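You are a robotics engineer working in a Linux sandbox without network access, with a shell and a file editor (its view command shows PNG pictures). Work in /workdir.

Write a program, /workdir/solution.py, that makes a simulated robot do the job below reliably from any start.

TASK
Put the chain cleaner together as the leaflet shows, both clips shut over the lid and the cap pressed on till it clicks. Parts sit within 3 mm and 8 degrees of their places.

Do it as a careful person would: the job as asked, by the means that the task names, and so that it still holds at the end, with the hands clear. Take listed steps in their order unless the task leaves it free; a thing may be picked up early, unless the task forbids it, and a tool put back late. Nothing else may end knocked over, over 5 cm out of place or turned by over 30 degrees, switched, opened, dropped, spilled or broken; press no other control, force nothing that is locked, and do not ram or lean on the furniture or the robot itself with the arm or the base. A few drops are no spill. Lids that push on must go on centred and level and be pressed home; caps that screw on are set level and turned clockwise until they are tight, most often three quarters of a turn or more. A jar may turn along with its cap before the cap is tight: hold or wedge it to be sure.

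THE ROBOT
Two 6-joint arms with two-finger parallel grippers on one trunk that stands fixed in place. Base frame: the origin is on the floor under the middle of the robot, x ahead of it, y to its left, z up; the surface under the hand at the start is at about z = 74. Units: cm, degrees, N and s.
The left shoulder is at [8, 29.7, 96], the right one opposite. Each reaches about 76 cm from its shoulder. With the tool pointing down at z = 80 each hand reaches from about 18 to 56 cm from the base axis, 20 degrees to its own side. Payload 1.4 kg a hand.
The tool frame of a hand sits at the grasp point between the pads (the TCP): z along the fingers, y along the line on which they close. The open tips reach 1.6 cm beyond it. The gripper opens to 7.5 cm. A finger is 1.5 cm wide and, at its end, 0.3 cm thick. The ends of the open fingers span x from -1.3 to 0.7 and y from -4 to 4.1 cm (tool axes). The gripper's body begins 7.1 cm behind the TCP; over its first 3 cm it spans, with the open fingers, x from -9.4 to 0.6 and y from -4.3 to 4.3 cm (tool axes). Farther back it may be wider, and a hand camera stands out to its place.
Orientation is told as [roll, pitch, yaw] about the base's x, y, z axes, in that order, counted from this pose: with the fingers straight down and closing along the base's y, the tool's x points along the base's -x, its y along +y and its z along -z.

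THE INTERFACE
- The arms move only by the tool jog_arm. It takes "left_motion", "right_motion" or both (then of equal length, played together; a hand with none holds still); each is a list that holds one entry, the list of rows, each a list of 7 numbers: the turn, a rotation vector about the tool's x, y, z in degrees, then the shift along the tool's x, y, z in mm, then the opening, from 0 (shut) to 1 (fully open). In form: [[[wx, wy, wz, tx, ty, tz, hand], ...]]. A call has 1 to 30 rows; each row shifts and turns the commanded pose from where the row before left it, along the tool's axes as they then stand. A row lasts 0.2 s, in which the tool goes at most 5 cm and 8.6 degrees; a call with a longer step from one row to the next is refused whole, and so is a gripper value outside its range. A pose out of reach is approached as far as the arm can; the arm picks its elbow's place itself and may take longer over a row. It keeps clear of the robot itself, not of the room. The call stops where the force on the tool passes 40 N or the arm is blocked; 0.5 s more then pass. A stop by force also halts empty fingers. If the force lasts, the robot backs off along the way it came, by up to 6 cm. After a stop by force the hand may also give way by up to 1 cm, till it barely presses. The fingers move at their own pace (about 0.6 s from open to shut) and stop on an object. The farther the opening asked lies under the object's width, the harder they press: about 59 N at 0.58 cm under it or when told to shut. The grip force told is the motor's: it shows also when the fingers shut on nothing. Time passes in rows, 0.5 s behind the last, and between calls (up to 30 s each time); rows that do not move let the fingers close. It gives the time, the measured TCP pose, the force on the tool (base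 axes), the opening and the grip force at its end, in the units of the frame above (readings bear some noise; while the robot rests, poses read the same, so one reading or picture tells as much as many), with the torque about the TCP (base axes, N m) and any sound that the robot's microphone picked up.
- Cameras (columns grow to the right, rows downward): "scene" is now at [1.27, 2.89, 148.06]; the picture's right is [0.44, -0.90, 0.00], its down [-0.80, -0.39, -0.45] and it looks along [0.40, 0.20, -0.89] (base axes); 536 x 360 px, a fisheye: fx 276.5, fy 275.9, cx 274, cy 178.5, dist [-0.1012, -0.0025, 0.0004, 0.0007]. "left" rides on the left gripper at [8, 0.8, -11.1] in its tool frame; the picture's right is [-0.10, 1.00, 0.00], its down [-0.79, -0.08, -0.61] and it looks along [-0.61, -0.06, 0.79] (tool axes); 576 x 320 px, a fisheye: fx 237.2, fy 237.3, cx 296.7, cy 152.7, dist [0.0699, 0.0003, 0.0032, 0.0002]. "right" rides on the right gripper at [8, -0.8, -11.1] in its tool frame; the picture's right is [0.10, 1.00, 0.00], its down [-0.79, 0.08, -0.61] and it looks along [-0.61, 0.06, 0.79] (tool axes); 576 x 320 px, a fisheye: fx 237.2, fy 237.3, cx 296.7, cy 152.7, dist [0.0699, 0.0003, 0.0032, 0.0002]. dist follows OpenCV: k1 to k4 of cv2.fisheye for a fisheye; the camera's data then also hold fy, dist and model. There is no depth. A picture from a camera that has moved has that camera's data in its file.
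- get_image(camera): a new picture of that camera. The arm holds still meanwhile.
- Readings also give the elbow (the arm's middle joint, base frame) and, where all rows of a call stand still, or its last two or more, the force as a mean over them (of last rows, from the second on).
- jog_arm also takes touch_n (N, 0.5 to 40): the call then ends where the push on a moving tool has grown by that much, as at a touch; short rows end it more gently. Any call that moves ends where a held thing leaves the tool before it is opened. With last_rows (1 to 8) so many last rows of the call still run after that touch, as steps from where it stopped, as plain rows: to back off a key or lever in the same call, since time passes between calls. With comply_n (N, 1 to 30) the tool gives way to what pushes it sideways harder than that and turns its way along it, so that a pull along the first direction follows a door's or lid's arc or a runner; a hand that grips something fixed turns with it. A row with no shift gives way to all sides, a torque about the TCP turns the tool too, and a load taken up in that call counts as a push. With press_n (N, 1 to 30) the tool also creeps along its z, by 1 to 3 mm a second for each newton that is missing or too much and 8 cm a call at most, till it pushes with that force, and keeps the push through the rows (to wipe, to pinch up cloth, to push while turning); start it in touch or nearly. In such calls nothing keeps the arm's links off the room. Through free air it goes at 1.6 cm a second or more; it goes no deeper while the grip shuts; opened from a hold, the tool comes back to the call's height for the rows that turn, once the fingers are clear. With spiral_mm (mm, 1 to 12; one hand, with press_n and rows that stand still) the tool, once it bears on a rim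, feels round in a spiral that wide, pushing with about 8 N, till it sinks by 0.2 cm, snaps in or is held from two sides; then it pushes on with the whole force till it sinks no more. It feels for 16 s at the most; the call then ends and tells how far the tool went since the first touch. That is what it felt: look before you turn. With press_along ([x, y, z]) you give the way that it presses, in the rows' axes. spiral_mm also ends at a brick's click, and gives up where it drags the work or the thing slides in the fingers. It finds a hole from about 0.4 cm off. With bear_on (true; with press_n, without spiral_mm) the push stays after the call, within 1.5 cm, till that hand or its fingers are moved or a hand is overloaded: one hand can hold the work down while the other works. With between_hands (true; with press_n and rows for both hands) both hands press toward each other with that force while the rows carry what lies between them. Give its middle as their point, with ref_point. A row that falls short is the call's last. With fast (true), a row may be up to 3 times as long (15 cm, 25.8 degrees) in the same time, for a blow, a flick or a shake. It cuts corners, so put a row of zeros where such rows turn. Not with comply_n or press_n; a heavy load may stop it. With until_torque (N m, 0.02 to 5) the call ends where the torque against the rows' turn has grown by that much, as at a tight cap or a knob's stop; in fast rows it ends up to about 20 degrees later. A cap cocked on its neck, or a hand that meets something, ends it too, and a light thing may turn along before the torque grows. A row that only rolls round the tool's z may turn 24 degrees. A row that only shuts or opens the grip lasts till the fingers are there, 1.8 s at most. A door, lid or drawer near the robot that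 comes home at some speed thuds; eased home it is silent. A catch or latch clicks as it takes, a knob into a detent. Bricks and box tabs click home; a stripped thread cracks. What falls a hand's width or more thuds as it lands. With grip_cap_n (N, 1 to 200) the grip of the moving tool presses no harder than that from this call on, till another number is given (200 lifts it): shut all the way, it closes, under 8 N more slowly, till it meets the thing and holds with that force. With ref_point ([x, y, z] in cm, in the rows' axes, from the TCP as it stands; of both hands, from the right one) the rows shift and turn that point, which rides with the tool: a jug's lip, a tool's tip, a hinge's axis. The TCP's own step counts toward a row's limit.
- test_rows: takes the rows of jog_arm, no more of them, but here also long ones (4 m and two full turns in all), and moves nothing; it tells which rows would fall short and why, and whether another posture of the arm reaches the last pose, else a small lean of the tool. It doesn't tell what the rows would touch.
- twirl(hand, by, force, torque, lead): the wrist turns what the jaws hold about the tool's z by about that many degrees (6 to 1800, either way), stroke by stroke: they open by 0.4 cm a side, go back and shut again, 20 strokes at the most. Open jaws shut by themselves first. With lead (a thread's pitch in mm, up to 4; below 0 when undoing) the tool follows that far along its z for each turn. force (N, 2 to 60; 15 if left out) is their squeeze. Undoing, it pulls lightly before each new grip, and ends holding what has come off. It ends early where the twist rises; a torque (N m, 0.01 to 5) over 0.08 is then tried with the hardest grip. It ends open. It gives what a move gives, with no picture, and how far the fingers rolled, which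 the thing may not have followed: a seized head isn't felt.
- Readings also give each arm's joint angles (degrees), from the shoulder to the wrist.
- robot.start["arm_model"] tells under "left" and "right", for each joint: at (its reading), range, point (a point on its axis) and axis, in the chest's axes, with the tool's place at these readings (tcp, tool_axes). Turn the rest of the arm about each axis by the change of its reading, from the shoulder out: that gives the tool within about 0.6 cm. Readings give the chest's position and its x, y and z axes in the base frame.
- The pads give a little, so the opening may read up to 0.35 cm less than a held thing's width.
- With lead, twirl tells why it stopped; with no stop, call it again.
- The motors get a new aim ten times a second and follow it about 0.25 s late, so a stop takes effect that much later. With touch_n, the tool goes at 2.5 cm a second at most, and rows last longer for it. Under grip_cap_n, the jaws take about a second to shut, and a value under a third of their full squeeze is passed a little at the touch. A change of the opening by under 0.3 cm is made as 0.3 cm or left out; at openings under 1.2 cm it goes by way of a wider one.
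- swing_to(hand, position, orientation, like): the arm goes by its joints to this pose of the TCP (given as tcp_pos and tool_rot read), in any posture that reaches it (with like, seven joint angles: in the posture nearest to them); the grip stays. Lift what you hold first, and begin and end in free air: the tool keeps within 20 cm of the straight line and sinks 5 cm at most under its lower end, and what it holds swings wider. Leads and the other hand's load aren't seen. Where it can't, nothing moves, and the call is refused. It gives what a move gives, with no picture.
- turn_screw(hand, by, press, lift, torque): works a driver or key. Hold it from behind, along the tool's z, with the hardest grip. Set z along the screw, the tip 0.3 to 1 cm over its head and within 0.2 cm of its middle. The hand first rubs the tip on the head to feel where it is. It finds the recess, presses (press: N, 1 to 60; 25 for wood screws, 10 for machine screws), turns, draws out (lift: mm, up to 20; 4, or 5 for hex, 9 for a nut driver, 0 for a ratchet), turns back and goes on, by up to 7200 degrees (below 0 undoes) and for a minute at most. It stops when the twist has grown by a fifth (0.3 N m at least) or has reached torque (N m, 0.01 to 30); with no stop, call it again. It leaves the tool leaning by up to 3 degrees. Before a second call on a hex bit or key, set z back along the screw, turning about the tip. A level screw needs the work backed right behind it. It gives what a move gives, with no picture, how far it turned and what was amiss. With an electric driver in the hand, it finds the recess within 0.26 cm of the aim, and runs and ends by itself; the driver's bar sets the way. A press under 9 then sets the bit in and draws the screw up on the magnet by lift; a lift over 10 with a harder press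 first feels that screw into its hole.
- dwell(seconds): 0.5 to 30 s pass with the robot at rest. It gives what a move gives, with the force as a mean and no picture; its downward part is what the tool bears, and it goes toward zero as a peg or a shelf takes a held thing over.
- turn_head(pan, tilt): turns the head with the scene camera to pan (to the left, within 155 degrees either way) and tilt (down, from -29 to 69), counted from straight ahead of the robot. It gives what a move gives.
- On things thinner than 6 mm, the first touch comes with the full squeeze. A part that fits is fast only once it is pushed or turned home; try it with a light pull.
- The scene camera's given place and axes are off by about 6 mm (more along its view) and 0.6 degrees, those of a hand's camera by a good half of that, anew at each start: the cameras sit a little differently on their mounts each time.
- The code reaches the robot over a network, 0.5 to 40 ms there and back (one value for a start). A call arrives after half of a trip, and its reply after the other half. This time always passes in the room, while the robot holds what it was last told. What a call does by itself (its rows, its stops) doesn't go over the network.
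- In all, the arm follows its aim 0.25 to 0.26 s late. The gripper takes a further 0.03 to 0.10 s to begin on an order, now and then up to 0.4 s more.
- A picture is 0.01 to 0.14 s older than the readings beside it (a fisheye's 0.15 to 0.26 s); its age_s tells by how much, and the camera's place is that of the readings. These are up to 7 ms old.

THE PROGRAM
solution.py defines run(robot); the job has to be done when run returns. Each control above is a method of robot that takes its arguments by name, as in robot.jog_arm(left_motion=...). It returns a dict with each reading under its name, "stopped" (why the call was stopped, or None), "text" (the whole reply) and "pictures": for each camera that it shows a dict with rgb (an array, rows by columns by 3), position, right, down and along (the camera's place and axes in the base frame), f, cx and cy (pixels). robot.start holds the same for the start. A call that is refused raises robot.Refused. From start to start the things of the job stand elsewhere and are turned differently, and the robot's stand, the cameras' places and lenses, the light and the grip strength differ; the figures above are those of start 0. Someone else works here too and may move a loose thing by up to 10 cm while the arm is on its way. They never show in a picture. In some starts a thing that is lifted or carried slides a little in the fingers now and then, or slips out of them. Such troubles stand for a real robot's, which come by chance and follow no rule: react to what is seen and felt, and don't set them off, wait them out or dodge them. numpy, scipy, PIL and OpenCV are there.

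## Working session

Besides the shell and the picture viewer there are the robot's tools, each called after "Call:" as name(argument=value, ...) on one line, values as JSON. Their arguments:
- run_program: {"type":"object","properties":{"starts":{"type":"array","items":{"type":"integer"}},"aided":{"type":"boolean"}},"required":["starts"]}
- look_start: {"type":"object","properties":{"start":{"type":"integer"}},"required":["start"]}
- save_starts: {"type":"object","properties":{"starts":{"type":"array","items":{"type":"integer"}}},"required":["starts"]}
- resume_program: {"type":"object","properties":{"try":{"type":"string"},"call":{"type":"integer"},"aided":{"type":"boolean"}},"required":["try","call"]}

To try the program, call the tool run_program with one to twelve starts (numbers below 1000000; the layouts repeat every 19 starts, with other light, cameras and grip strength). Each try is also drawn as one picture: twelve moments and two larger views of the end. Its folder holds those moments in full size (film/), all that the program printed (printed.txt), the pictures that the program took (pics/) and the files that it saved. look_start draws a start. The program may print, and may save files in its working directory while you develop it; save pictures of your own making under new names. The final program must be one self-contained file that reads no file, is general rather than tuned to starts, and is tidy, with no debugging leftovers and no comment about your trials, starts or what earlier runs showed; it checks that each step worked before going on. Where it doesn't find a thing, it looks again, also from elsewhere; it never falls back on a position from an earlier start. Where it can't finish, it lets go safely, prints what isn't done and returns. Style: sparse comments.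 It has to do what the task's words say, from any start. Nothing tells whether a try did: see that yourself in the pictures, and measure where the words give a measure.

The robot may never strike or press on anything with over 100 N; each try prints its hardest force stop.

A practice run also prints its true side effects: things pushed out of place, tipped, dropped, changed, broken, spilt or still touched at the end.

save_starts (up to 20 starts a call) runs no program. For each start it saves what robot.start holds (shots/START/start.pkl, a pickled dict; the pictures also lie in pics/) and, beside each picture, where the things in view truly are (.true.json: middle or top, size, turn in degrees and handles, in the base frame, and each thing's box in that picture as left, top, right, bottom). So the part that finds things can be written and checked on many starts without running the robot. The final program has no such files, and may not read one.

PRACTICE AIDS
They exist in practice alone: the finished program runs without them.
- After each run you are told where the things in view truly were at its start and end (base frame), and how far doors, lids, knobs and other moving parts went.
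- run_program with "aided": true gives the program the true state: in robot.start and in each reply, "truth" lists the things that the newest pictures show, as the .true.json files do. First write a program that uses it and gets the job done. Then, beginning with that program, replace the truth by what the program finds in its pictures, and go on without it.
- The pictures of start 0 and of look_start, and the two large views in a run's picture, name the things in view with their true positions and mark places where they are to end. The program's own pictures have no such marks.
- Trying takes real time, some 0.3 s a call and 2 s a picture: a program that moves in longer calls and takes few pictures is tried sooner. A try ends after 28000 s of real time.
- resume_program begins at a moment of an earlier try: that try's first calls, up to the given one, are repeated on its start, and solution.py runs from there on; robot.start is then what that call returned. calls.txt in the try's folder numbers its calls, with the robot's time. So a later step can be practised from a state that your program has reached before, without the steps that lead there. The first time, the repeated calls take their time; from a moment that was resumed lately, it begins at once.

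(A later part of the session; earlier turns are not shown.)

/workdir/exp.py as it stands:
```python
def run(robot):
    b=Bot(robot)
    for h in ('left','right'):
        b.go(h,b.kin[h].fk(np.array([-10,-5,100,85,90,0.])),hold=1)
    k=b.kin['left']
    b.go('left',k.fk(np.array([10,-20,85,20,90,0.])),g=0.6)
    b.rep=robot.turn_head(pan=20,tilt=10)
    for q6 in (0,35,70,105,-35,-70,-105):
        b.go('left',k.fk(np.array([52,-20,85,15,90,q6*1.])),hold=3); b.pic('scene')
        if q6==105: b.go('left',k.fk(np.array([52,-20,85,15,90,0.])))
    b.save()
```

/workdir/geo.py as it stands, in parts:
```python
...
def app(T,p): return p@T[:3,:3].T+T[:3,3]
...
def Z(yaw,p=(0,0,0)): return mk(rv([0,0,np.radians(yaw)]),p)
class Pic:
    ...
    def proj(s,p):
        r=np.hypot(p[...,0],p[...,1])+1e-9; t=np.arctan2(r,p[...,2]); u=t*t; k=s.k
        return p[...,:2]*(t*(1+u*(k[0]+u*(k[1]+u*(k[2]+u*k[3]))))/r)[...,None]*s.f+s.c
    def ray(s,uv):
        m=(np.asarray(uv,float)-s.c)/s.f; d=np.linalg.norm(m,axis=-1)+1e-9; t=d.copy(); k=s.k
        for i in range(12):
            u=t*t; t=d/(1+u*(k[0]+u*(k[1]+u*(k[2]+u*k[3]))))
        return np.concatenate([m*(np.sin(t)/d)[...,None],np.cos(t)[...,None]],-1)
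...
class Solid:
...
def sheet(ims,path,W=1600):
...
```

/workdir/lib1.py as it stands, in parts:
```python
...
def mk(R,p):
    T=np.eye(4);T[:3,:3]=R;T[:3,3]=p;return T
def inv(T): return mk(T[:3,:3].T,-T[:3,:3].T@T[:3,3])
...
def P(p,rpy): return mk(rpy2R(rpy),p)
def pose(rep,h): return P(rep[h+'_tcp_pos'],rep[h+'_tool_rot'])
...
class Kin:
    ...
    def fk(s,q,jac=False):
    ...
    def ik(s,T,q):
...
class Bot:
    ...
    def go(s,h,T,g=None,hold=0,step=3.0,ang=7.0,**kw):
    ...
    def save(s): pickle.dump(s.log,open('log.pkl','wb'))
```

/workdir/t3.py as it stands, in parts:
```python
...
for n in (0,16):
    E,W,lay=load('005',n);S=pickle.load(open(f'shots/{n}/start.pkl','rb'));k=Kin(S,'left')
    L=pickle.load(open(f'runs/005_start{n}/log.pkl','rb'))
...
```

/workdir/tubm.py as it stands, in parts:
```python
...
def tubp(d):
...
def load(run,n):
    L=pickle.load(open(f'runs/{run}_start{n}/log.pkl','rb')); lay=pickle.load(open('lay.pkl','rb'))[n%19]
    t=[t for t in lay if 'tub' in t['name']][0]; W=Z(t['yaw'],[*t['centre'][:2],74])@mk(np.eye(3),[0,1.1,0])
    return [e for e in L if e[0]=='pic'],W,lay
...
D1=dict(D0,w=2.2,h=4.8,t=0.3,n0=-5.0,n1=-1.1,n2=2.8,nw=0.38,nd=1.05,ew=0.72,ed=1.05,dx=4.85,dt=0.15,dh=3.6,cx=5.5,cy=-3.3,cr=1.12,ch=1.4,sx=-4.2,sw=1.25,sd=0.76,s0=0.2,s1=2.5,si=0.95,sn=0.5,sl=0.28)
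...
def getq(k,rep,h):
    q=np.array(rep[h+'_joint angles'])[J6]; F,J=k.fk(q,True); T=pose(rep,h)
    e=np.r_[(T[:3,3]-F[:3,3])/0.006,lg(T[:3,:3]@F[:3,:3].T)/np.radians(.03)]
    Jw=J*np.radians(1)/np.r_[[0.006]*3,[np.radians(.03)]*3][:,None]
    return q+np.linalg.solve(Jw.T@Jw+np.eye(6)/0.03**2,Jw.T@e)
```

View /workdir/tmp/m.png

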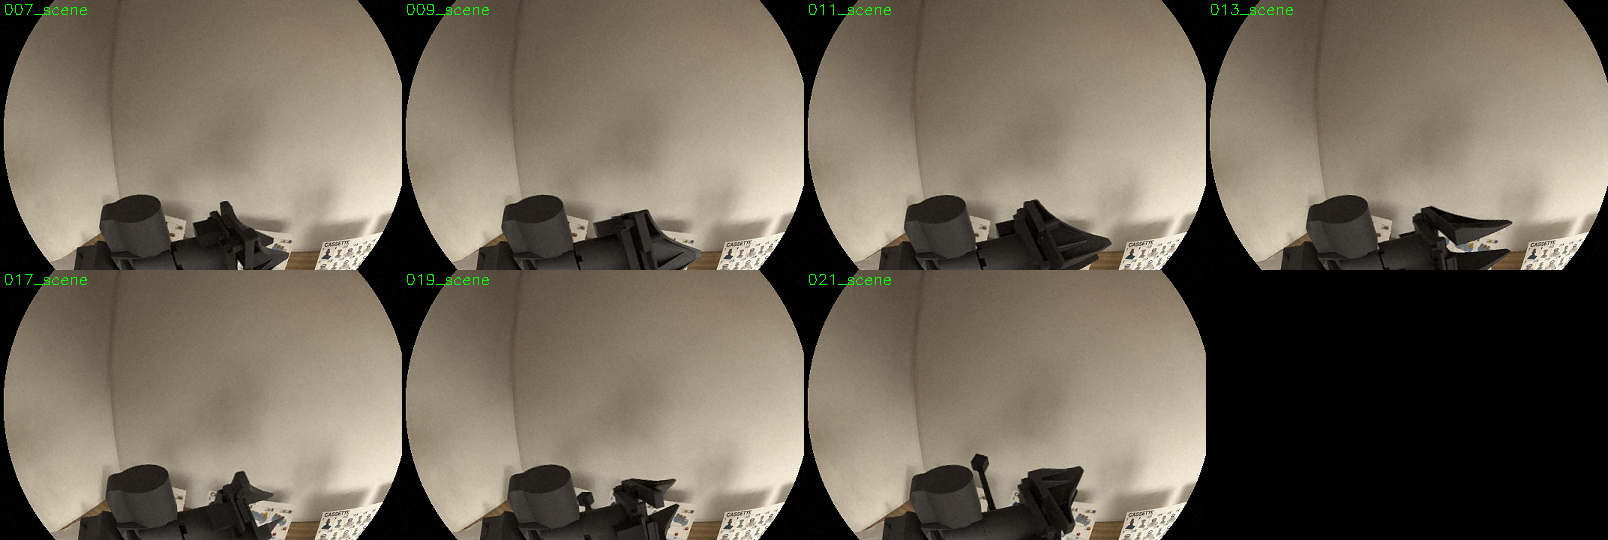

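```bash
cd /workdir && sed -i 's/tilt=10/tilt=32/; s/\[52,-20,85,15,90/[52,-20,78,10,90/g; s/(0,35,70,105,-35,-70,-105)/(0,30,60,85,115,-30,-60,-90,-115)/; s/q6==105/q6==115/' exp.py && cat lib1.py exp.py > solution.py
```

```text
(no output)
```

Call:
run_program(starts=[0], aided=true)

```text
start 0: the program ran to its end; ended at 33 s after 23 calls; force stops 0; side effects: none; picture: runs/010_start0/film.png
truly, at the start (base frame, cm): blue cleaner tub middle [35.6, 14.5, 76.4], turned 1.0 degrees; round magnet middle [36.9, -6.6, 75.1], turned 162.0 degrees; yellow sponge middle [43.8, 22.3, 76.7], turned 58.0 degrees; brush wheel middle [55.5, 6.9, 75.6], turned 132.0 degrees; paddle wheel middle [41.3, 5.8, 75.6], turned -117.0 degrees; brush wheel middle [50.1, 13.8, 75.6], turned -174.0 degrees; clear cleaner lid middle [47.4, -9.5, 75.8], turned -118.0 degrees; black handle middle [34.4, 28.0, 75.1], turned 6.0 degrees; orange filler cap middle [35.3, 8.2, 74.6], turned -102.0 degrees; back orange clip middle [36.4, 19.6, 77.6], turned to 80.0 degrees (shut 0.0, open 80.0); front orange clip middle [36.5, 11.6, 77.6], turned to 80.0 degrees (shut 0.0, open 80.0); twenty-one tooth sprocket middle [23.9, -24.6, 77.7], turned -107.0 degrees; sixteen tooth sprocket middle [35.1, -24.4, 77.7], turned -119.0 degrees; thirteen tooth sprocket middle [44.5, -25.2, 77.7], turned -112.0 degrees; scrap tray middle [47.2, 40.8, 75.1], turned -90.0 degrees; fifteen tooth sprocket middle [34.1, -34.4, 77.7], turned -83.0 degrees
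truly, at the end (base frame, cm): blue cleaner tub middle [35.6, 14.5, 76.4], turned 1.0 degrees; round magnet middle [36.9, -6.6, 75.1], turned 162.0 degrees; yellow sponge middle [43.8, 22.3, 76.7], turned 58.0 degrees; brush wheel middle [55.5, 6.9, 75.6], turned 132.0 degrees; paddle wheel middle [41.3, 5.8, 75.6], turned -117.0 degrees; brush wheel middle [50.1, 13.8, 75.6], turned -174.0 degrees; clear cleaner lid middle [47.4, -9.5, 75.8], turned -118.0 degrees; black handle middle [34.4, 28.0, 75.1], turned 6.0 degrees; orange filler cap middle [35.3, 8.2, 74.6], turned -102.0 degrees; nineteen tooth sprocket middle [23.5, -36.0, 77.7], turned -104.0 degrees; fifteen tooth sprocket middle [34.1, -34.4, 77.7], turned -83.0 degrees; twenty-one tooth sprocket middle [23.9, -24.6, 77.7], turned -107.0 degrees; sixteen tooth sprocket middle [35.1, -24.4, 77.7], turned -119.0 degrees; seventeen tooth sprocket middle [23.3, -46.2, 77.7], turned -68.0 degrees; fourteen tooth sprocket middle [33.5, -44.6, 77.7], turned -74.0 degrees; sprocket board middle [33.7, -35.0, 76.0], turned -90.0 degrees
truly, parts that move: back orange clip turns from 0 (shut) to 80 (open) degrees: 80 at the start, 80 to 80 on the way, 80 at the end; front orange clip turns from 0 (shut) to 80 (open) degrees: 80 at the start, 80 to 80 on the way, 80 at the end
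```

```bash
cd /workdir && cat > t4.py <<'E'
from geo import *
L=[e for e in pickle.load(open('runs/010_start0/log.pkl','rb')) if e[0]=='pic']
ims=[]
for e in L:
    pic=Pic(e[2]); T=inv(pic.T)@pose(e[3],'left'); c=pic.proj(app(T,np.array([-2.,0,-7])))
    im=cv2.getRectSubPix(pic.rgb[...,::-1].copy(),(240,180),tuple(c)); im=(255*(im/255.)**0.55).astype(np.uint8)
    ims.append(cv2.resize(im,None,fx=2.2,fy=2.2,interpolation=cv2.INTER_CUBIC)); print(inv(T)[:3,3],e[3]['left_gripper_width'])
sheet(ims,'tmp/m.png')
E
python3 t4.py
```

```text
[-14.098 -18.013 -10.451] 4.51
[ -4.085 -20.281 -10.265] 4.51
[  6.08  -17.36  -10.168] 4.51
[ 12.45  -11.269 -10.203] 4.51
[ 15.831  -1.448 -10.224] 4.51
[-21.234 -11.078 -10.413] 4.51
[-24.622  -0.999 -10.567] 4.51
[-22.397   9.235 -10.525] 4.51
[-16.809  15.924 -10.493] 4.51
```

View /workdir/tmp/m.png

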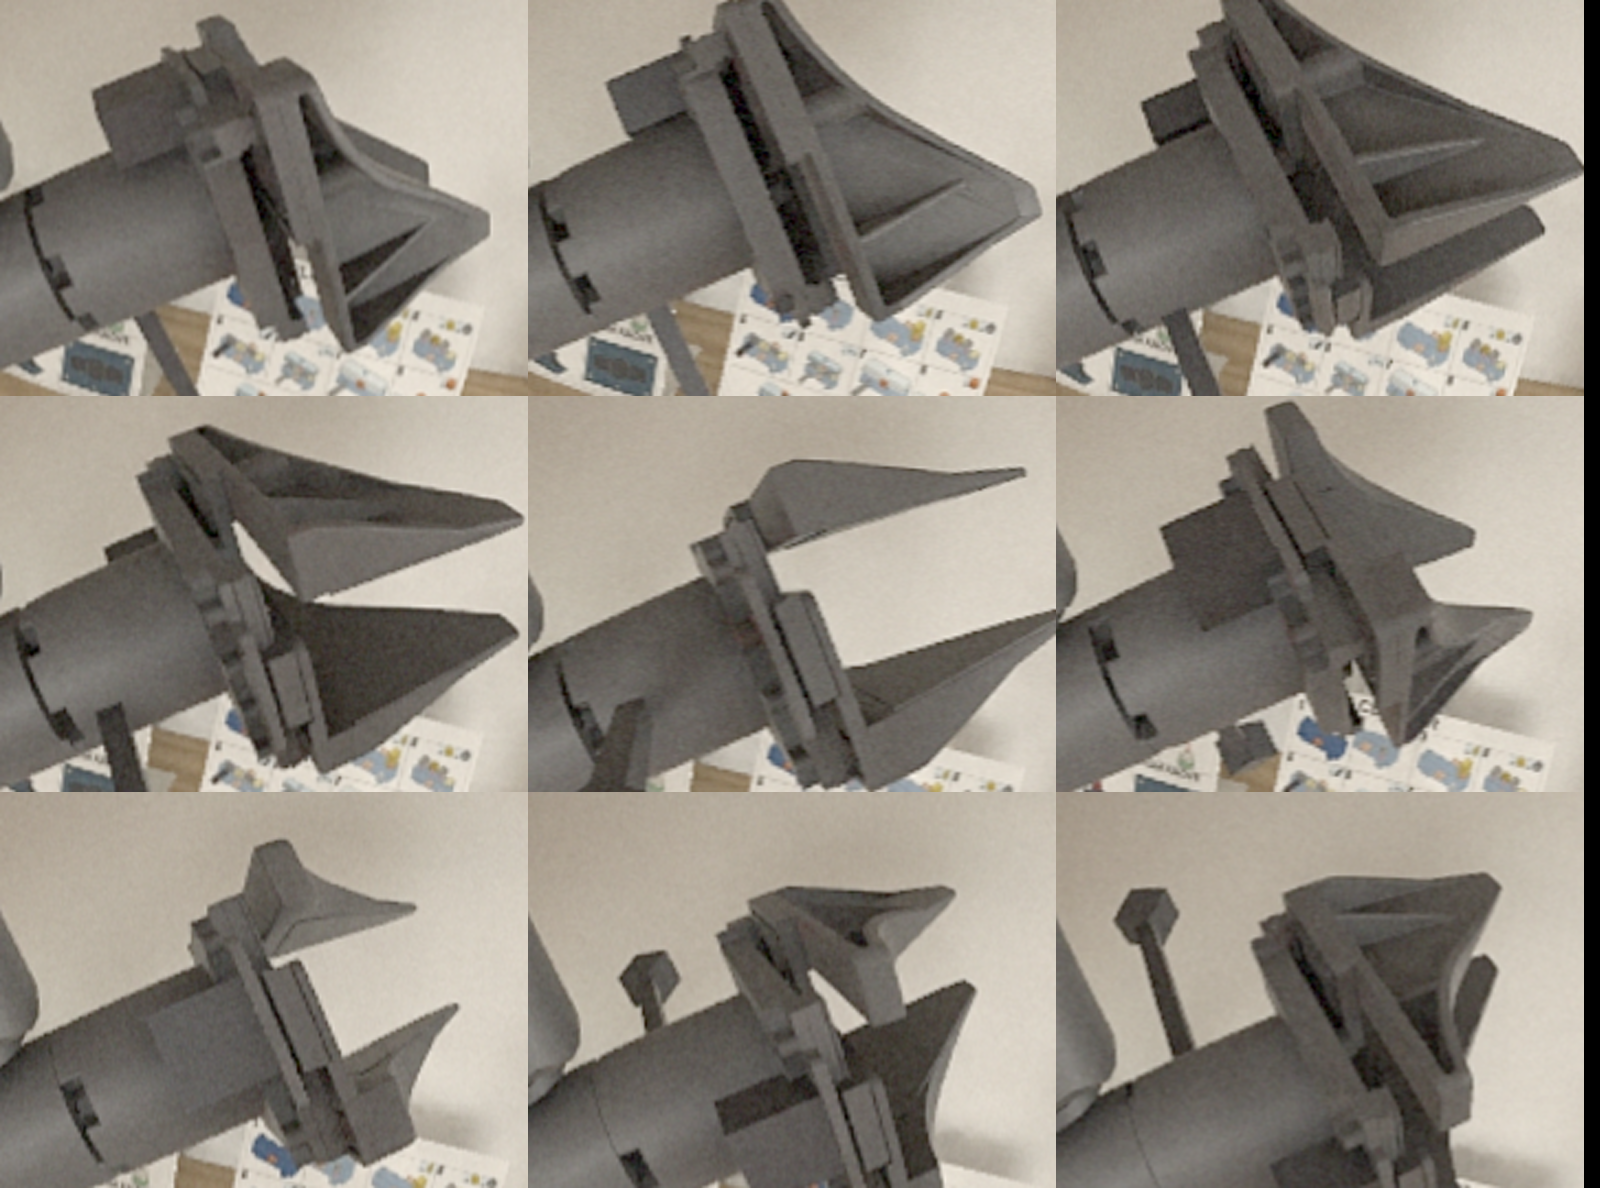

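```bash
cd /workdir && cat > t4.py <<'E'
from geo import *
L=[e for e in pickle.load(open('runs/010_start0/log.pkl','rb')) if e[0]=='pic']
def rect(pic,T,f,ur,vr,S=45):
    u,v=np.meshgrid(np.arange(ur[0],ur[1],1/S),np.arange(vr[0],vr[1],1/S))
    uv=pic.proj(app(T,f(u,v))).astype(np.float32)
    im=cv2.remap(pic.rgb[...,::-1].copy(),uv[...,0],uv[...,1],cv2.INTER_CUBIC); im=(255*(im/255.)**0.55).astype(np.uint8)
    for a in range(int(ur[0]),int(ur[1])+1):
        x=int((a-ur[0])*S); im[::3,x:x+1]=(0,255,0) if a else (0,0,255); cv2.putText(im,str(a),(x+2,12),0,0.4,(255,0,0))
    for a in range(int(vr[0]),int(vr[1])+1):
        y=int((a-vr[0])*S); im[y:y+1,::3]=(0,255,0) if a else (0,0,255); cv2.putText(im,str(a),(2,y-2),0,0.4,(255,0,0))
    return im
ims=[]
e=L[1]; pic=Pic(e[2]); T=inv(pic.T)@pose(e[3],'left')
ims.append(rect(pic,T,lambda u,v:np.stack([u,u*0-2.4,v],-1),(-12,5),(-11,4)))
e=L[4]; pic=Pic(e[2]); T=inv(pic.T)@pose(e[3],'left')
ims.append(rect(pic,T,lambda u,v:np.stack([u*0+0.5,u,v],-1),(-8,8),(-11,4)))
for n in (0,3):
  e=[e for e in pickle.load(open(f'runs/008_start{n}/log.pkl','rb')) if e[0]=='pic' and e[1]=='left'][2]; pic=Pic(e[2]); T=inv(pic.T)@pose(e[3],'left')
  ims.append(rect(pic,T,lambda u,v:np.stack([u*0+0.5,u,v],-1),(-8,8),(-8,4))); print(e[3]['left_gripper_width'])
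sheet(ims,'tmp/m.png')
E
python3 t4.py
```

```text
3.8
3.79
```

View /workdir/tmp/m.png

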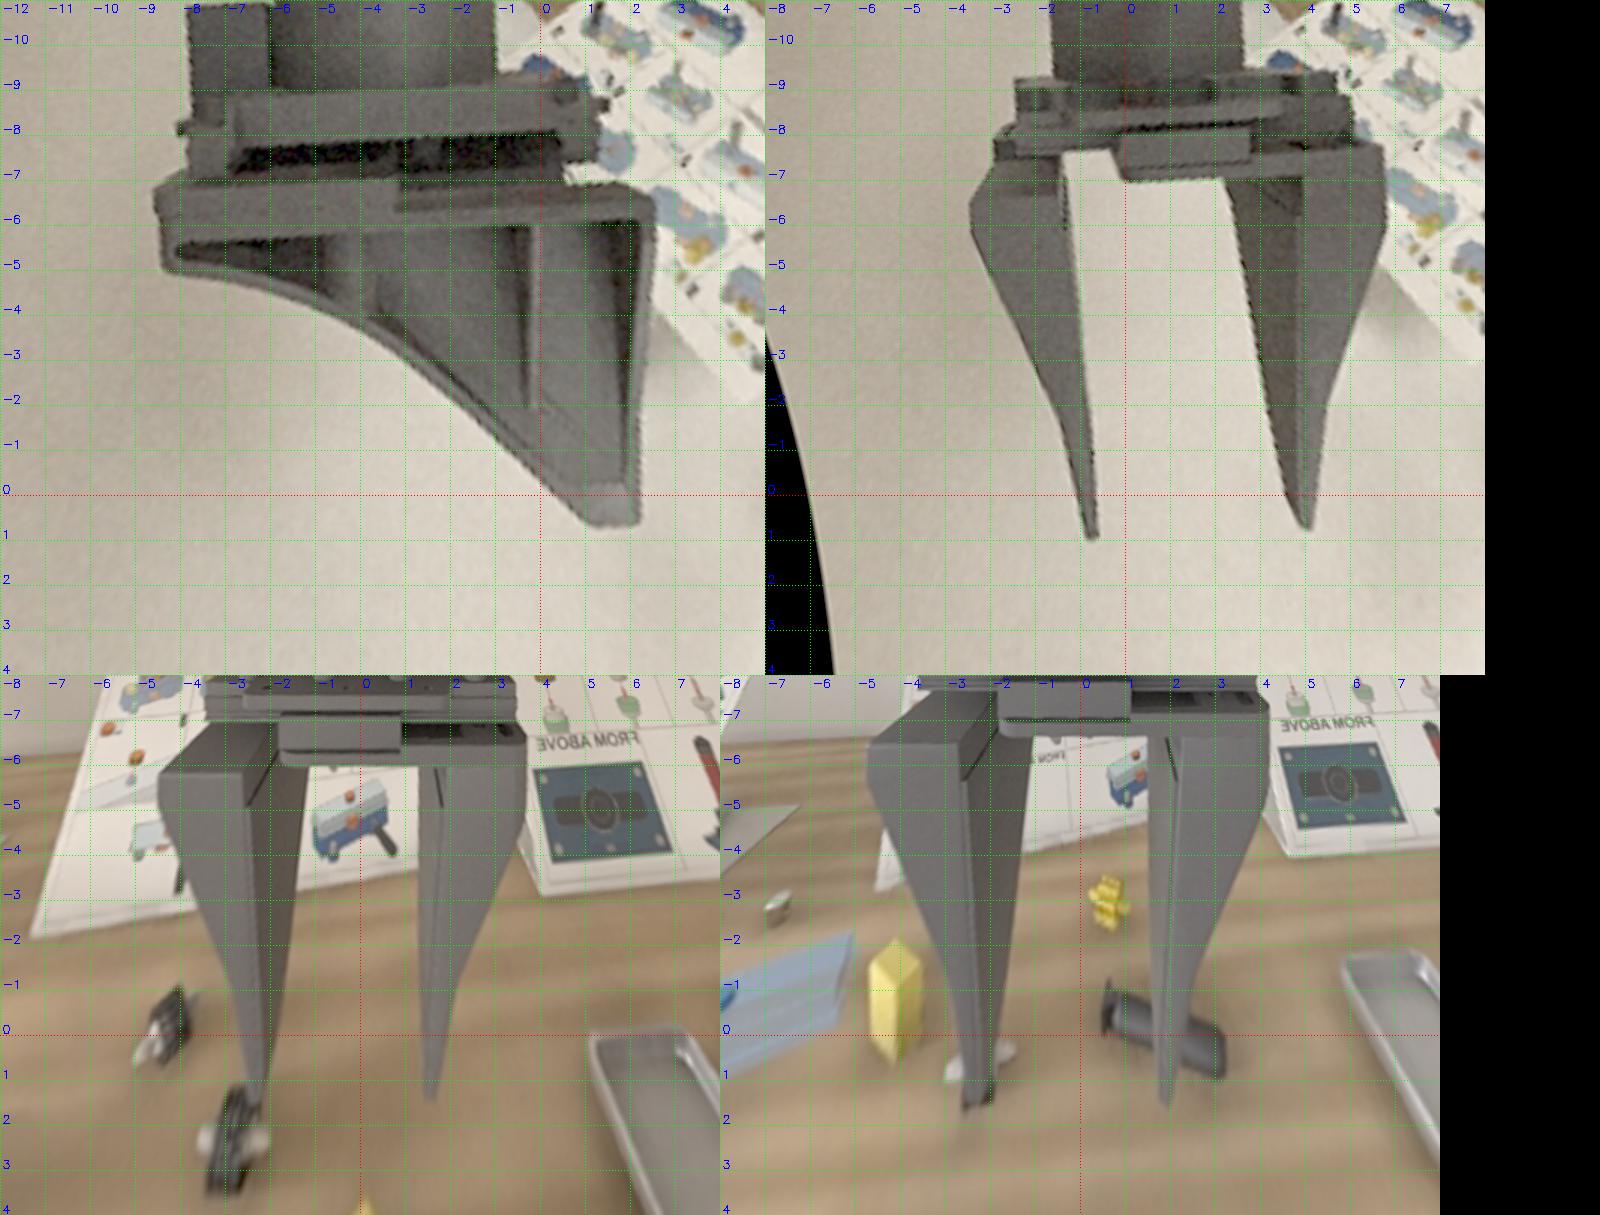

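```bash
cd /workdir
cat > exp.py <<'E'
def run(robot):
    b=Bot(robot)
    for h in ('left','right'):
        b.go(h,b.kin[h].fk(np.array([-10,-5,100,85,90,0.])),hold=1)
    k=b.kin['left']
    t=[t for t in robot.start['truth'] if 'tub' in t['name']][0]['centre']
    T=P([t[0]+3,t[1]+1,85],[0,0,-15])
    U=T.copy();U[2,3]+=8
    b.go('left',U,g=0.4); b.go('left',T,hold=1)
    q0,e=k.ik(T,b.q('left'))
    for j,amp in enumerate((1.2,3,2.4,2.6,2.6,4)):
        seq=np.r_[np.linspace(0,1,4)[1:],np.linspace(1,-1,17)[1:],np.linspace(-1,0.75,15)[1:],0]*amp
        for i,s in enumerate(seq):
            q=q0.copy();q[j]+=s
            b.go('left',k.fk(q)); b.log[-1]+=(j,q)
            if i%2==0: b.pic('left')
    b.save()
E
cat lib1.py exp.py > solution.py
```

```text
(no output)
```

Call:
run_program(starts=[0,6], aided=true)

```text
start 0: the program ran to its end; ended at 158 s after 310 calls; force stops 0; side effects: none; picture: runs/011_start0/film.png
truly, at the start (base frame, cm): blue cleaner tub middle [35.6, 14.5, 76.4], turned 1.0 degrees; round magnet middle [36.9, -6.6, 75.1], turned 162.0 degrees; yellow sponge middle [43.8, 22.3, 76.7], turned 58.0 degrees; brush wheel middle [55.5, 6.9, 75.6], turned 132.0 degrees; paddle wheel middle [41.3, 5.8, 75.6], turned -117.0 degrees; brush wheel middle [50.1, 13.8, 75.6], turned -174.0 degrees; clear cleaner lid middle [47.4, -9.5, 75.8], turned -118.0 degrees; black handle middle [34.4, 28.0, 75.1], turned 6.0 degrees; orange filler cap middle [35.3, 8.2, 74.6], turned -102.0 degrees; back orange clip middle [36.4, 19.6, 77.6], turned to 80.0 degrees (shut 0.0, open 80.0); front orange clip middle [36.5, 11.6, 77.6], turned to 80.0 degrees (shut 0.0, open 80.0); twenty-one tooth sprocket middle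 [23.9, -24.6, 77.7], turned -107.0 degrees; sixteen tooth sprocket middle [35.1, -24.4, 77.7], turned -119.0 degrees; thirteen tooth sprocket middle [44.5, -25.2, 77.7], turned -112.0 degrees; scrap tray middle [47.2, 40.8, 75.1], turned -90.0 degrees; fifteen tooth sprocket middle [34.1, -34.4, 77.7], turned -83.0 degrees
truly, at the end (base frame, cm): blue cleaner tub middle [35.6, 14.5, 76.4], turned 1.0 degrees; round magnet middle [36.9, -6.6, 75.1], turned 162.0 degrees; yellow sponge middle [43.8, 22.3, 76.7], turned 58.0 degrees; brush wheel middle [55.5, 6.9, 75.6], turned 132.0 degrees; paddle wheel middle [41.3, 5.8, 75.6], turned -117.0 degrees; brush wheel middle [50.1, 13.8, 75.6], turned -174.0 degrees; clear cleaner lid middle [47.4, -9.5, 75.8], turned -118.0 degrees; black handle middle [34.4, 28.0, 75.1], turned 6.0 degrees; orange filler cap middle [35.3, 8.2, 74.6], turned -102.0 degrees; back orange clip middle [36.4, 19.6, 77.6], turned to 80.0 degrees (shut 0.0, open 80.0); front orange clip middle [36.5, 11.6, 77.6], turned to 80.0 degrees (shut 0.0, open 80.0); nineteen tooth sprocket middle [23.5, -36.0, 77.7], turned -104.0 degrees; fifteen tooth sprocket middle [34.1, -34.4, 77.7], turned -83.0 degrees; twenty-one tooth sprocket middle [23.9, -24.6, 77.7], turned -107.0 degrees; sixteen tooth sprocket middle [35.1, -24.4, 77.7], turned -119.0 degrees; seventeen tooth sprocket middle [23.3, -46.2, 77.7], turned -68.0 degrees
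truly, parts that move: back orange clip turns from 0 (shut) to 80 (open) degrees: 80 at the start, 80 to 80 on the way, 80 at the end; front orange clip turns from 0 (shut) to 80 (open) degrees: 80 at the start, 80 to 80 on the way, 80 at the end

start 6: the program ran to its end; ended at 154 s after 310 calls; force stops 0; side effects: none; picture: runs/011_start6/film.png
truly, at the start (base frame, cm): blue cleaner tub middle [34.2, 16.2, 76.4], turned 18.0 degrees; round magnet middle [28.5, 5.0, 75.1], turned 82.0 degrees; yellow sponge middle [55.9, 1.6, 76.7], turned 162.0 degrees; brush wheel middle [58.7, 18.0, 75.6], turned -52.0 degrees; paddle wheel middle [45.2, 2.3, 75.6], turned -16.0 degrees; brush wheel middle [36.4, 30.8, 75.6], turned -4.0 degrees; clear cleaner lid middle [53.8, -7.3, 75.8], turned 0.0 degrees; black handle middle [45.6, 23.3, 75.1], turned -3.0 degrees; orange filler cap middle [36.4, 7.6, 74.6], turned -137.0 degrees; fourteen tooth sprocket middle [33.5, -44.6, 77.7], turned -74.0 degrees; seventeen tooth sprocket middle [23.3, -46.2, 77.7], turned -68.0 degrees; nineteen tooth sprocket middle [23.5, -36.0, 77.7], turned -104.0 degrees; back orange clip middle [33.5, 21.3, 77.6], turned to 80.0 degrees (shut 0.0, open 80.0); fifteen tooth sprocket middle [34.1, -34.4, 77.7], turned -83.0 degrees; blue spacer middle [28.7, -55.7, 77.1], turned -90.0 degrees; front orange clip middle [35.9, 13.7, 77.6], turned to 80.0 degrees (shut 0.0, open 80.0)
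truly, at the end (base frame, cm): blue cleaner tub middle [34.2, 16.2, 76.4], turned 18.0 degrees; round magnet middle [28.5, 5.0, 75.1], turned 82.0 degrees; yellow sponge middle [55.9, 1.6, 76.7], turned 162.0 degrees; brush wheel middle [58.7, 18.0, 75.6], turned -52.0 degrees; paddle wheel middle [45.2, 2.3, 75.6], turned -16.0 degrees; brush wheel middle [36.4, 30.8, 75.6], turned -4.0 degrees; clear cleaner lid middle [53.8, -7.3, 75.8], turned 0.0 degrees; black handle middle [45.6, 23.3, 75.1], turned -3.0 degrees; orange filler cap middle [36.4, 7.6, 74.6], turned -137.0 degrees; front orange clip middle [35.9, 13.7, 77.6], turned to 80.0 degrees (shut 0.0, open 80.0); back orange clip middle [33.5, 21.3, 77.6], turned to 80.0 degrees (shut 0.0, open 80.0); nineteen tooth sprocket middle [23.5, -36.0, 77.7], turned -104.0 degrees; fifteen tooth sprocket middle [34.1, -34.4, 77.7], turned -83.0 degrees; twenty-one tooth sprocket middle [23.9, -24.6, 77.7], turned -107.0 degrees; seventeen tooth sprocket middle [23.3, -46.2, 77.7], turned -68.0 degrees; sixteen tooth sprocket middle [35.1, -24.4, 77.7], turned -119.0 degrees
truly, parts that move: back orange clip turns from 0 (shut) to 80 (open) degrees: 80 at the start, 80 to 80 on the way, 80 at the end; front orange clip turns from 0 (shut) to 80 (open) degrees: 80 at the start, 80 to 80 on the way, 80 at the end
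```

```bash
cd /workdir && cat > t5.py <<'E'
from tubm import *
import sys
sol=Solid(tubp(D1)); lay=pickle.load(open('lay.pkl','rb'))
def plot(series,w=265,h=200,lab=''):
    im=np.full((h,w,3),255,np.uint8); X=np.concatenate([s[0] for s in series]);Y=np.concatenate([s[1] for s in series])
    f=lambda x,y:np.c_[10+(x-X.min())/np.ptp(X)*(w-20),h-10-(y-Y.min())/np.ptp(Y)*(h-20)].astype(int)
    for (x,y),c in zip(series,[(255,0,0),(0,0,255),(0,150,0)]):
        p=f(x,y); cv2.polylines(im,[p],False,c); [cv2.circle(im,tuple(u),2,c,-1) for u in p]
    cv2.putText(im,f'{lab} x{np.ptp(X):.1f} y{np.ptp(Y):.2f}',(3,12),0,0.42,(0,0,0)); cv2.rectangle(im,(0,0),(w-1,h-1),(0,0,0)); return im
A=[];B=[]
for n in (0,6):
    L=pickle.load(open(f'runs/011_start{n}/log.pkl','rb')); k=Kin(pickle.load(open(f'shots/{n}/start.pkl','rb')),'left')
    t=[t for t in lay[n] if 'tub' in t['name']][0]; W=Z(t['yaw'],[*t['centre'][:2],74])@mk(np.eye(3),[0,1.1,0])
    for j in range(6):
        G=[(i,e) for i,e in enumerate(L) if e[0]=='go' and len(e)>4 and e[4]==j]
        u=np.array([e[5][j] for i,e in G]); q=np.array([getq(k,e[3],'left') for i,e in G])
        A.append(plot([(u,q[:,j])],lab=f'J{j+1} q(u)'))
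        ps=[(m,L[i+1]) for m,(i,e) in enumerate(G) if i+1<len(L) and L[i+1][0]=='pic']
        p0=Pic(ps[0][1][2]); g0=cv2.cvtColor(p0.rgb,cv2.COLOR_RGB2GRAY); q0=q[ps[0][0]]; M=inv(k.fk(q0))@p0.T
        m=np.zeros_like(g0); m[5:110,60:520]=1
        f=cv2.goodFeaturesToTrack(g0,150,0.01,5,mask=m); d=p0.ray(f[:,0])@p0.T[:3,:3].T
        P3=p0.T[:3,3]+d*((76.5-p0.T[2,3])/d[:,2])[:,None]; X=[]
        for mi,e in ps:
            g=cv2.cvtColor(e[2]['rgb'],cv2.COLOR_RGB2GRAY); f1,st,_=cv2.calcOpticalFlowPyrLK(g0,g,f,None,winSize=(15,15),maxLevel=3)
            def res(x):
                return np.r_[((p0.proj(app(inv(k.fk(q[mi]+x)@M),P3))-f1[:,0])*st).ravel(),x*np.where(np.arange(6)==j,0.1,30)]
            r=least_squares(res,np.zeros(6),loss='soft_l1',f_scale=0.3); X.append((q[mi,j],r.x[j],np.median(np.abs(r.fun))))
        X=np.array(X); B.append(plot([(X[:,0],X[:,1])],lab=f'true-read(q) r{X[:,2].max():.2f}'))
sheet(A[:6]+B[:6]+A[6:]+B[6:],'tmp/m.png')
E
python3 t5.py
```

```text
(no output)
```

View /workdir/tmp/m.png

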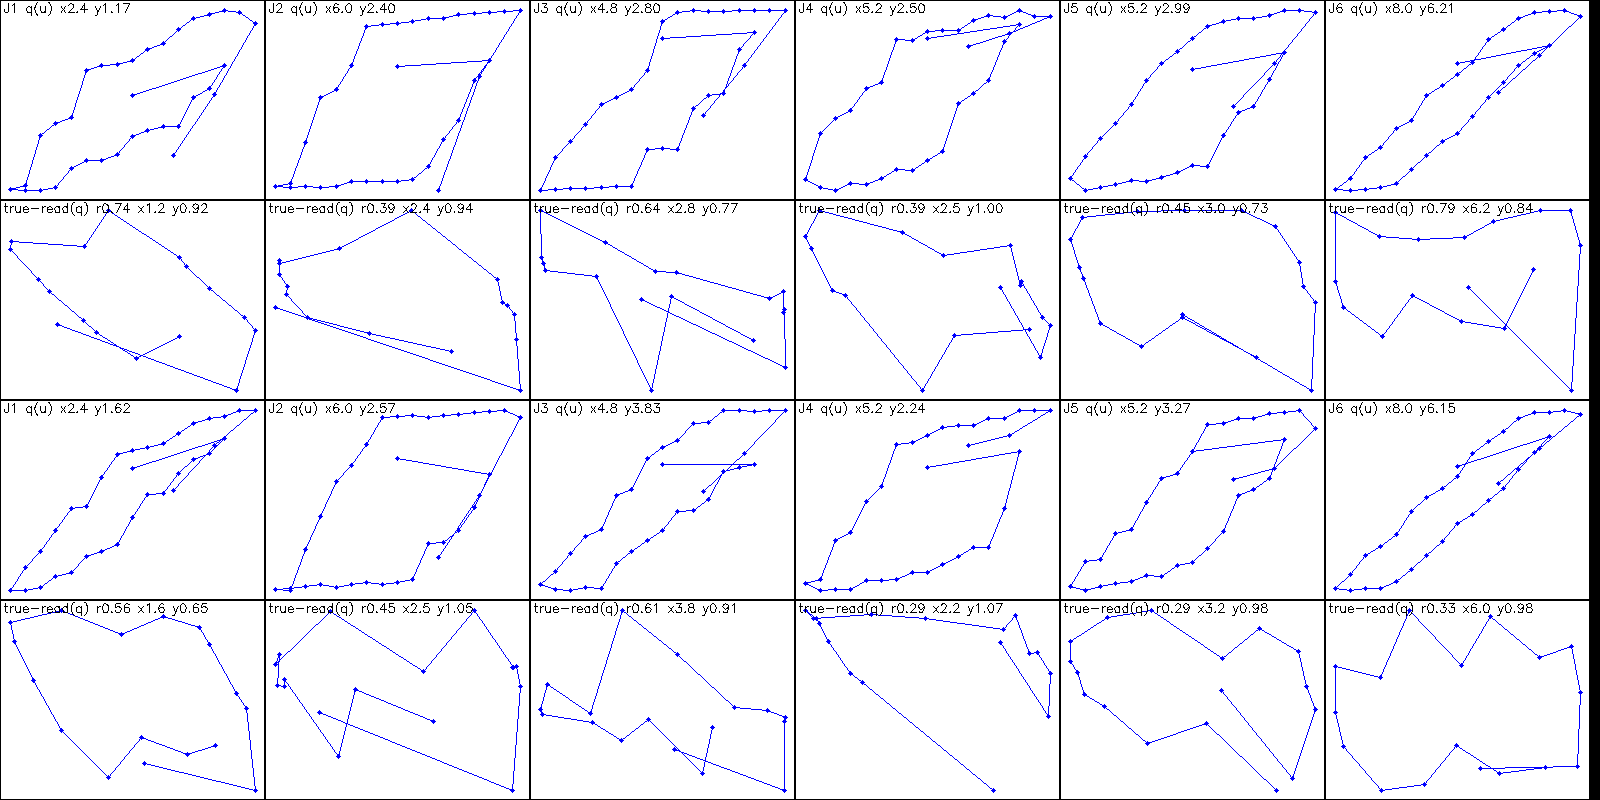

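```bash
cd /workdir && sed -i 's/b.go(.left.,k.fk(q)); b.log/b.go("left",k.fk(q),hold=4); b.log/; s/if i%2==0: b.pic/if i<26: b.pic/' exp.py && cat lib1.py exp.py > solution.py && sed -i 's/011_start/012_start/' t5.py
```

```text
(no output)
```

Call:
run_program(starts=[0,6], aided=true)

```text
start 0: the program ran to its end; ended at 322 s after 364 calls; force stops 0; side effects: none; picture: runs/012_start0/film.png
truly, at the start (base frame, cm): blue cleaner tub middle [35.6, 14.5, 76.4], turned 1.0 degrees; round magnet middle [36.9, -6.6, 75.1], turned 162.0 degrees; yellow sponge middle [43.8, 22.3, 76.7], turned 58.0 degrees; brush wheel middle [55.5, 6.9, 75.6], turned 132.0 degrees; paddle wheel middle [41.3, 5.8, 75.6], turned -117.0 degrees; brush wheel middle [50.1, 13.8, 75.6], turned -174.0 degrees; clear cleaner lid middle [47.4, -9.5, 75.8], turned -118.0 degrees; black handle middle [34.4, 28.0, 75.1], turned 6.0 degrees; orange filler cap middle [35.3, 8.2, 74.6], turned -102.0 degrees; back orange clip middle [36.4, 19.6, 77.6], turned to 80.0 degrees (shut 0.0, open 80.0); front orange clip middle [36.5, 11.6, 77.6], turned to 80.0 degrees (shut 0.0, open 80.0); twenty-one tooth sprocket middle [23.9, -24.6, 77.7], turned -107.0 degrees; sixteen tooth sprocket middle [35.1, -24.4, 77.7], turned -119.0 degrees; thirteen tooth sprocket middle [44.5, -25.2, 77.7], turned -112.0 degrees; scrap tray middle [47.2, 40.8, 75.1], turned -90.0 degrees; fifteen tooth sprocket middle [34.1, -34.4, 77.7], turned -83.0 degrees
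truly, at the end (base frame, cm): blue cleaner tub middle [35.6, 14.5, 76.4], turned 1.0 degrees; round magnet middle [36.9, -6.6, 75.1], turned 162.0 degrees; yellow sponge middle [43.8, 22.3, 76.7], turned 58.0 degrees; brush wheel middle [55.5, 6.9, 75.6], turned 132.0 degrees; paddle wheel middle [41.3, 5.8, 75.6], turned -117.0 degrees; brush wheel middle [50.1, 13.8, 75.6], turned -174.0 degrees; clear cleaner lid middle [47.4, -9.5, 75.8], turned -118.0 degrees; black handle middle [34.4, 28.0, 75.1], turned 6.0 degrees; orange filler cap middle [35.3, 8.2, 74.6], turned -102.0 degrees; back orange clip middle [36.4, 19.6, 77.6], turned to 80.0 degrees (shut 0.0, open 80.0); front orange clip middle [36.5, 11.6, 77.6], turned to 80.0 degrees (shut 0.0, open 80.0); nineteen tooth sprocket middle [23.5, -36.0, 77.7], turned -104.0 degrees; fifteen tooth sprocket middle [34.1, -34.4, 77.7], turned -83.0 degrees; twenty-one tooth sprocket middle [23.9, -24.6, 77.7], turned -107.0 degrees; sixteen tooth sprocket middle [35.1, -24.4, 77.7], turned -119.0 degrees; seventeen tooth sprocket middle [23.3, -46.2, 77.7], turned -68.0 degrees
truly, parts that move: back orange clip turns from 0 (shut) to 80 (open) degrees: 80 at the start, 80 to 80 on the way, 80 at the end; front orange clip turns from 0 (shut) to 80 (open) degrees: 80 at the start, 80 to 80 on the way, 80 at the end

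start 6: the program ran to its end; ended at 318 s after 364 calls; force stops 0; side effects: none; picture: runs/012_start6/film.png
truly, at the start (base frame, cm): blue cleaner tub middle [34.2, 16.2, 76.4], turned 18.0 degrees; round magnet middle [28.5, 5.0, 75.1], turned 82.0 degrees; yellow sponge middle [55.9, 1.6, 76.7], turned 162.0 degrees; brush wheel middle [58.7, 18.0, 75.6], turned -52.0 degrees; paddle wheel middle [45.2, 2.3, 75.6], turned -16.0 degrees; brush wheel middle [36.4, 30.8, 75.6], turned -4.0 degrees; clear cleaner lid middle [53.8, -7.3, 75.8], turned 0.0 degrees; black handle middle [45.6, 23.3, 75.1], turned -3.0 degrees; orange filler cap middle [36.4, 7.6, 74.6], turned -137.0 degrees; fourteen tooth sprocket middle [33.5, -44.6, 77.7], turned -74.0 degrees; seventeen tooth sprocket middle [23.3, -46.2, 77.7], turned -68.0 degrees; nineteen tooth sprocket middle [23.5, -36.0, 77.7], turned -104.0 degrees; back orange clip middle [33.5, 21.3, 77.6], turned to 80.0 degrees (shut 0.0, open 80.0); fifteen tooth sprocket middle [34.1, -34.4, 77.7], turned -83.0 degrees; blue spacer middle [28.7, -55.7, 77.1], turned -90.0 degrees; front orange clip middle [35.9, 13.7, 77.6], turned to 80.0 degrees (shut 0.0, open 80.0)
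truly, at the end (base frame, cm): blue cleaner tub middle [34.2, 16.2, 76.4], turned 18.0 degrees; round magnet middle [28.5, 5.0, 75.1], turned 82.0 degrees; yellow sponge middle [55.9, 1.6, 76.7], turned 162.0 degrees; brush wheel middle [58.7, 18.0, 75.6], turned -52.0 degrees; paddle wheel middle [45.2, 2.3, 75.6], turned -16.0 degrees; brush wheel middle [36.4, 30.8, 75.6], turned -4.0 degrees; clear cleaner lid middle [53.8, -7.3, 75.8], turned 0.0 degrees; black handle middle [45.6, 23.3, 75.1], turned -3.0 degrees; orange filler cap middle [36.4, 7.6, 74.6], turned -137.0 degrees; front orange clip middle [35.9, 13.7, 77.6], turned to 80.0 degrees (shut 0.0, open 80.0); back orange clip middle [33.5, 21.3, 77.6], turned to 80.0 degrees (shut 0.0, open 80.0); nineteen tooth sprocket middle [23.5, -36.0, 77.7], turned -104.0 degrees; fifteen tooth sprocket middle [34.1, -34.4, 77.7], turned -83.0 degrees; twenty-one tooth sprocket middle [23.9, -24.6, 77.7], turned -107.0 degrees; seventeen tooth sprocket middle [23.3, -46.2, 77.7], turned -68.0 degrees; sixteen tooth sprocket middle [35.1, -24.4, 77.7], turned -119.0 degrees
truly, parts that move: back orange clip turns from 0 (shut) to 80 (open) degrees: 80 at the start, 80 to 80 on the way, 80 at the end; front orange clip turns from 0 (shut) to 80 (open) degrees: 80 at the start, 80 to 80 on the way, 80 at the end
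```

```bash
cd /workdir && python3 t5.py
```

```text
(no output)
```

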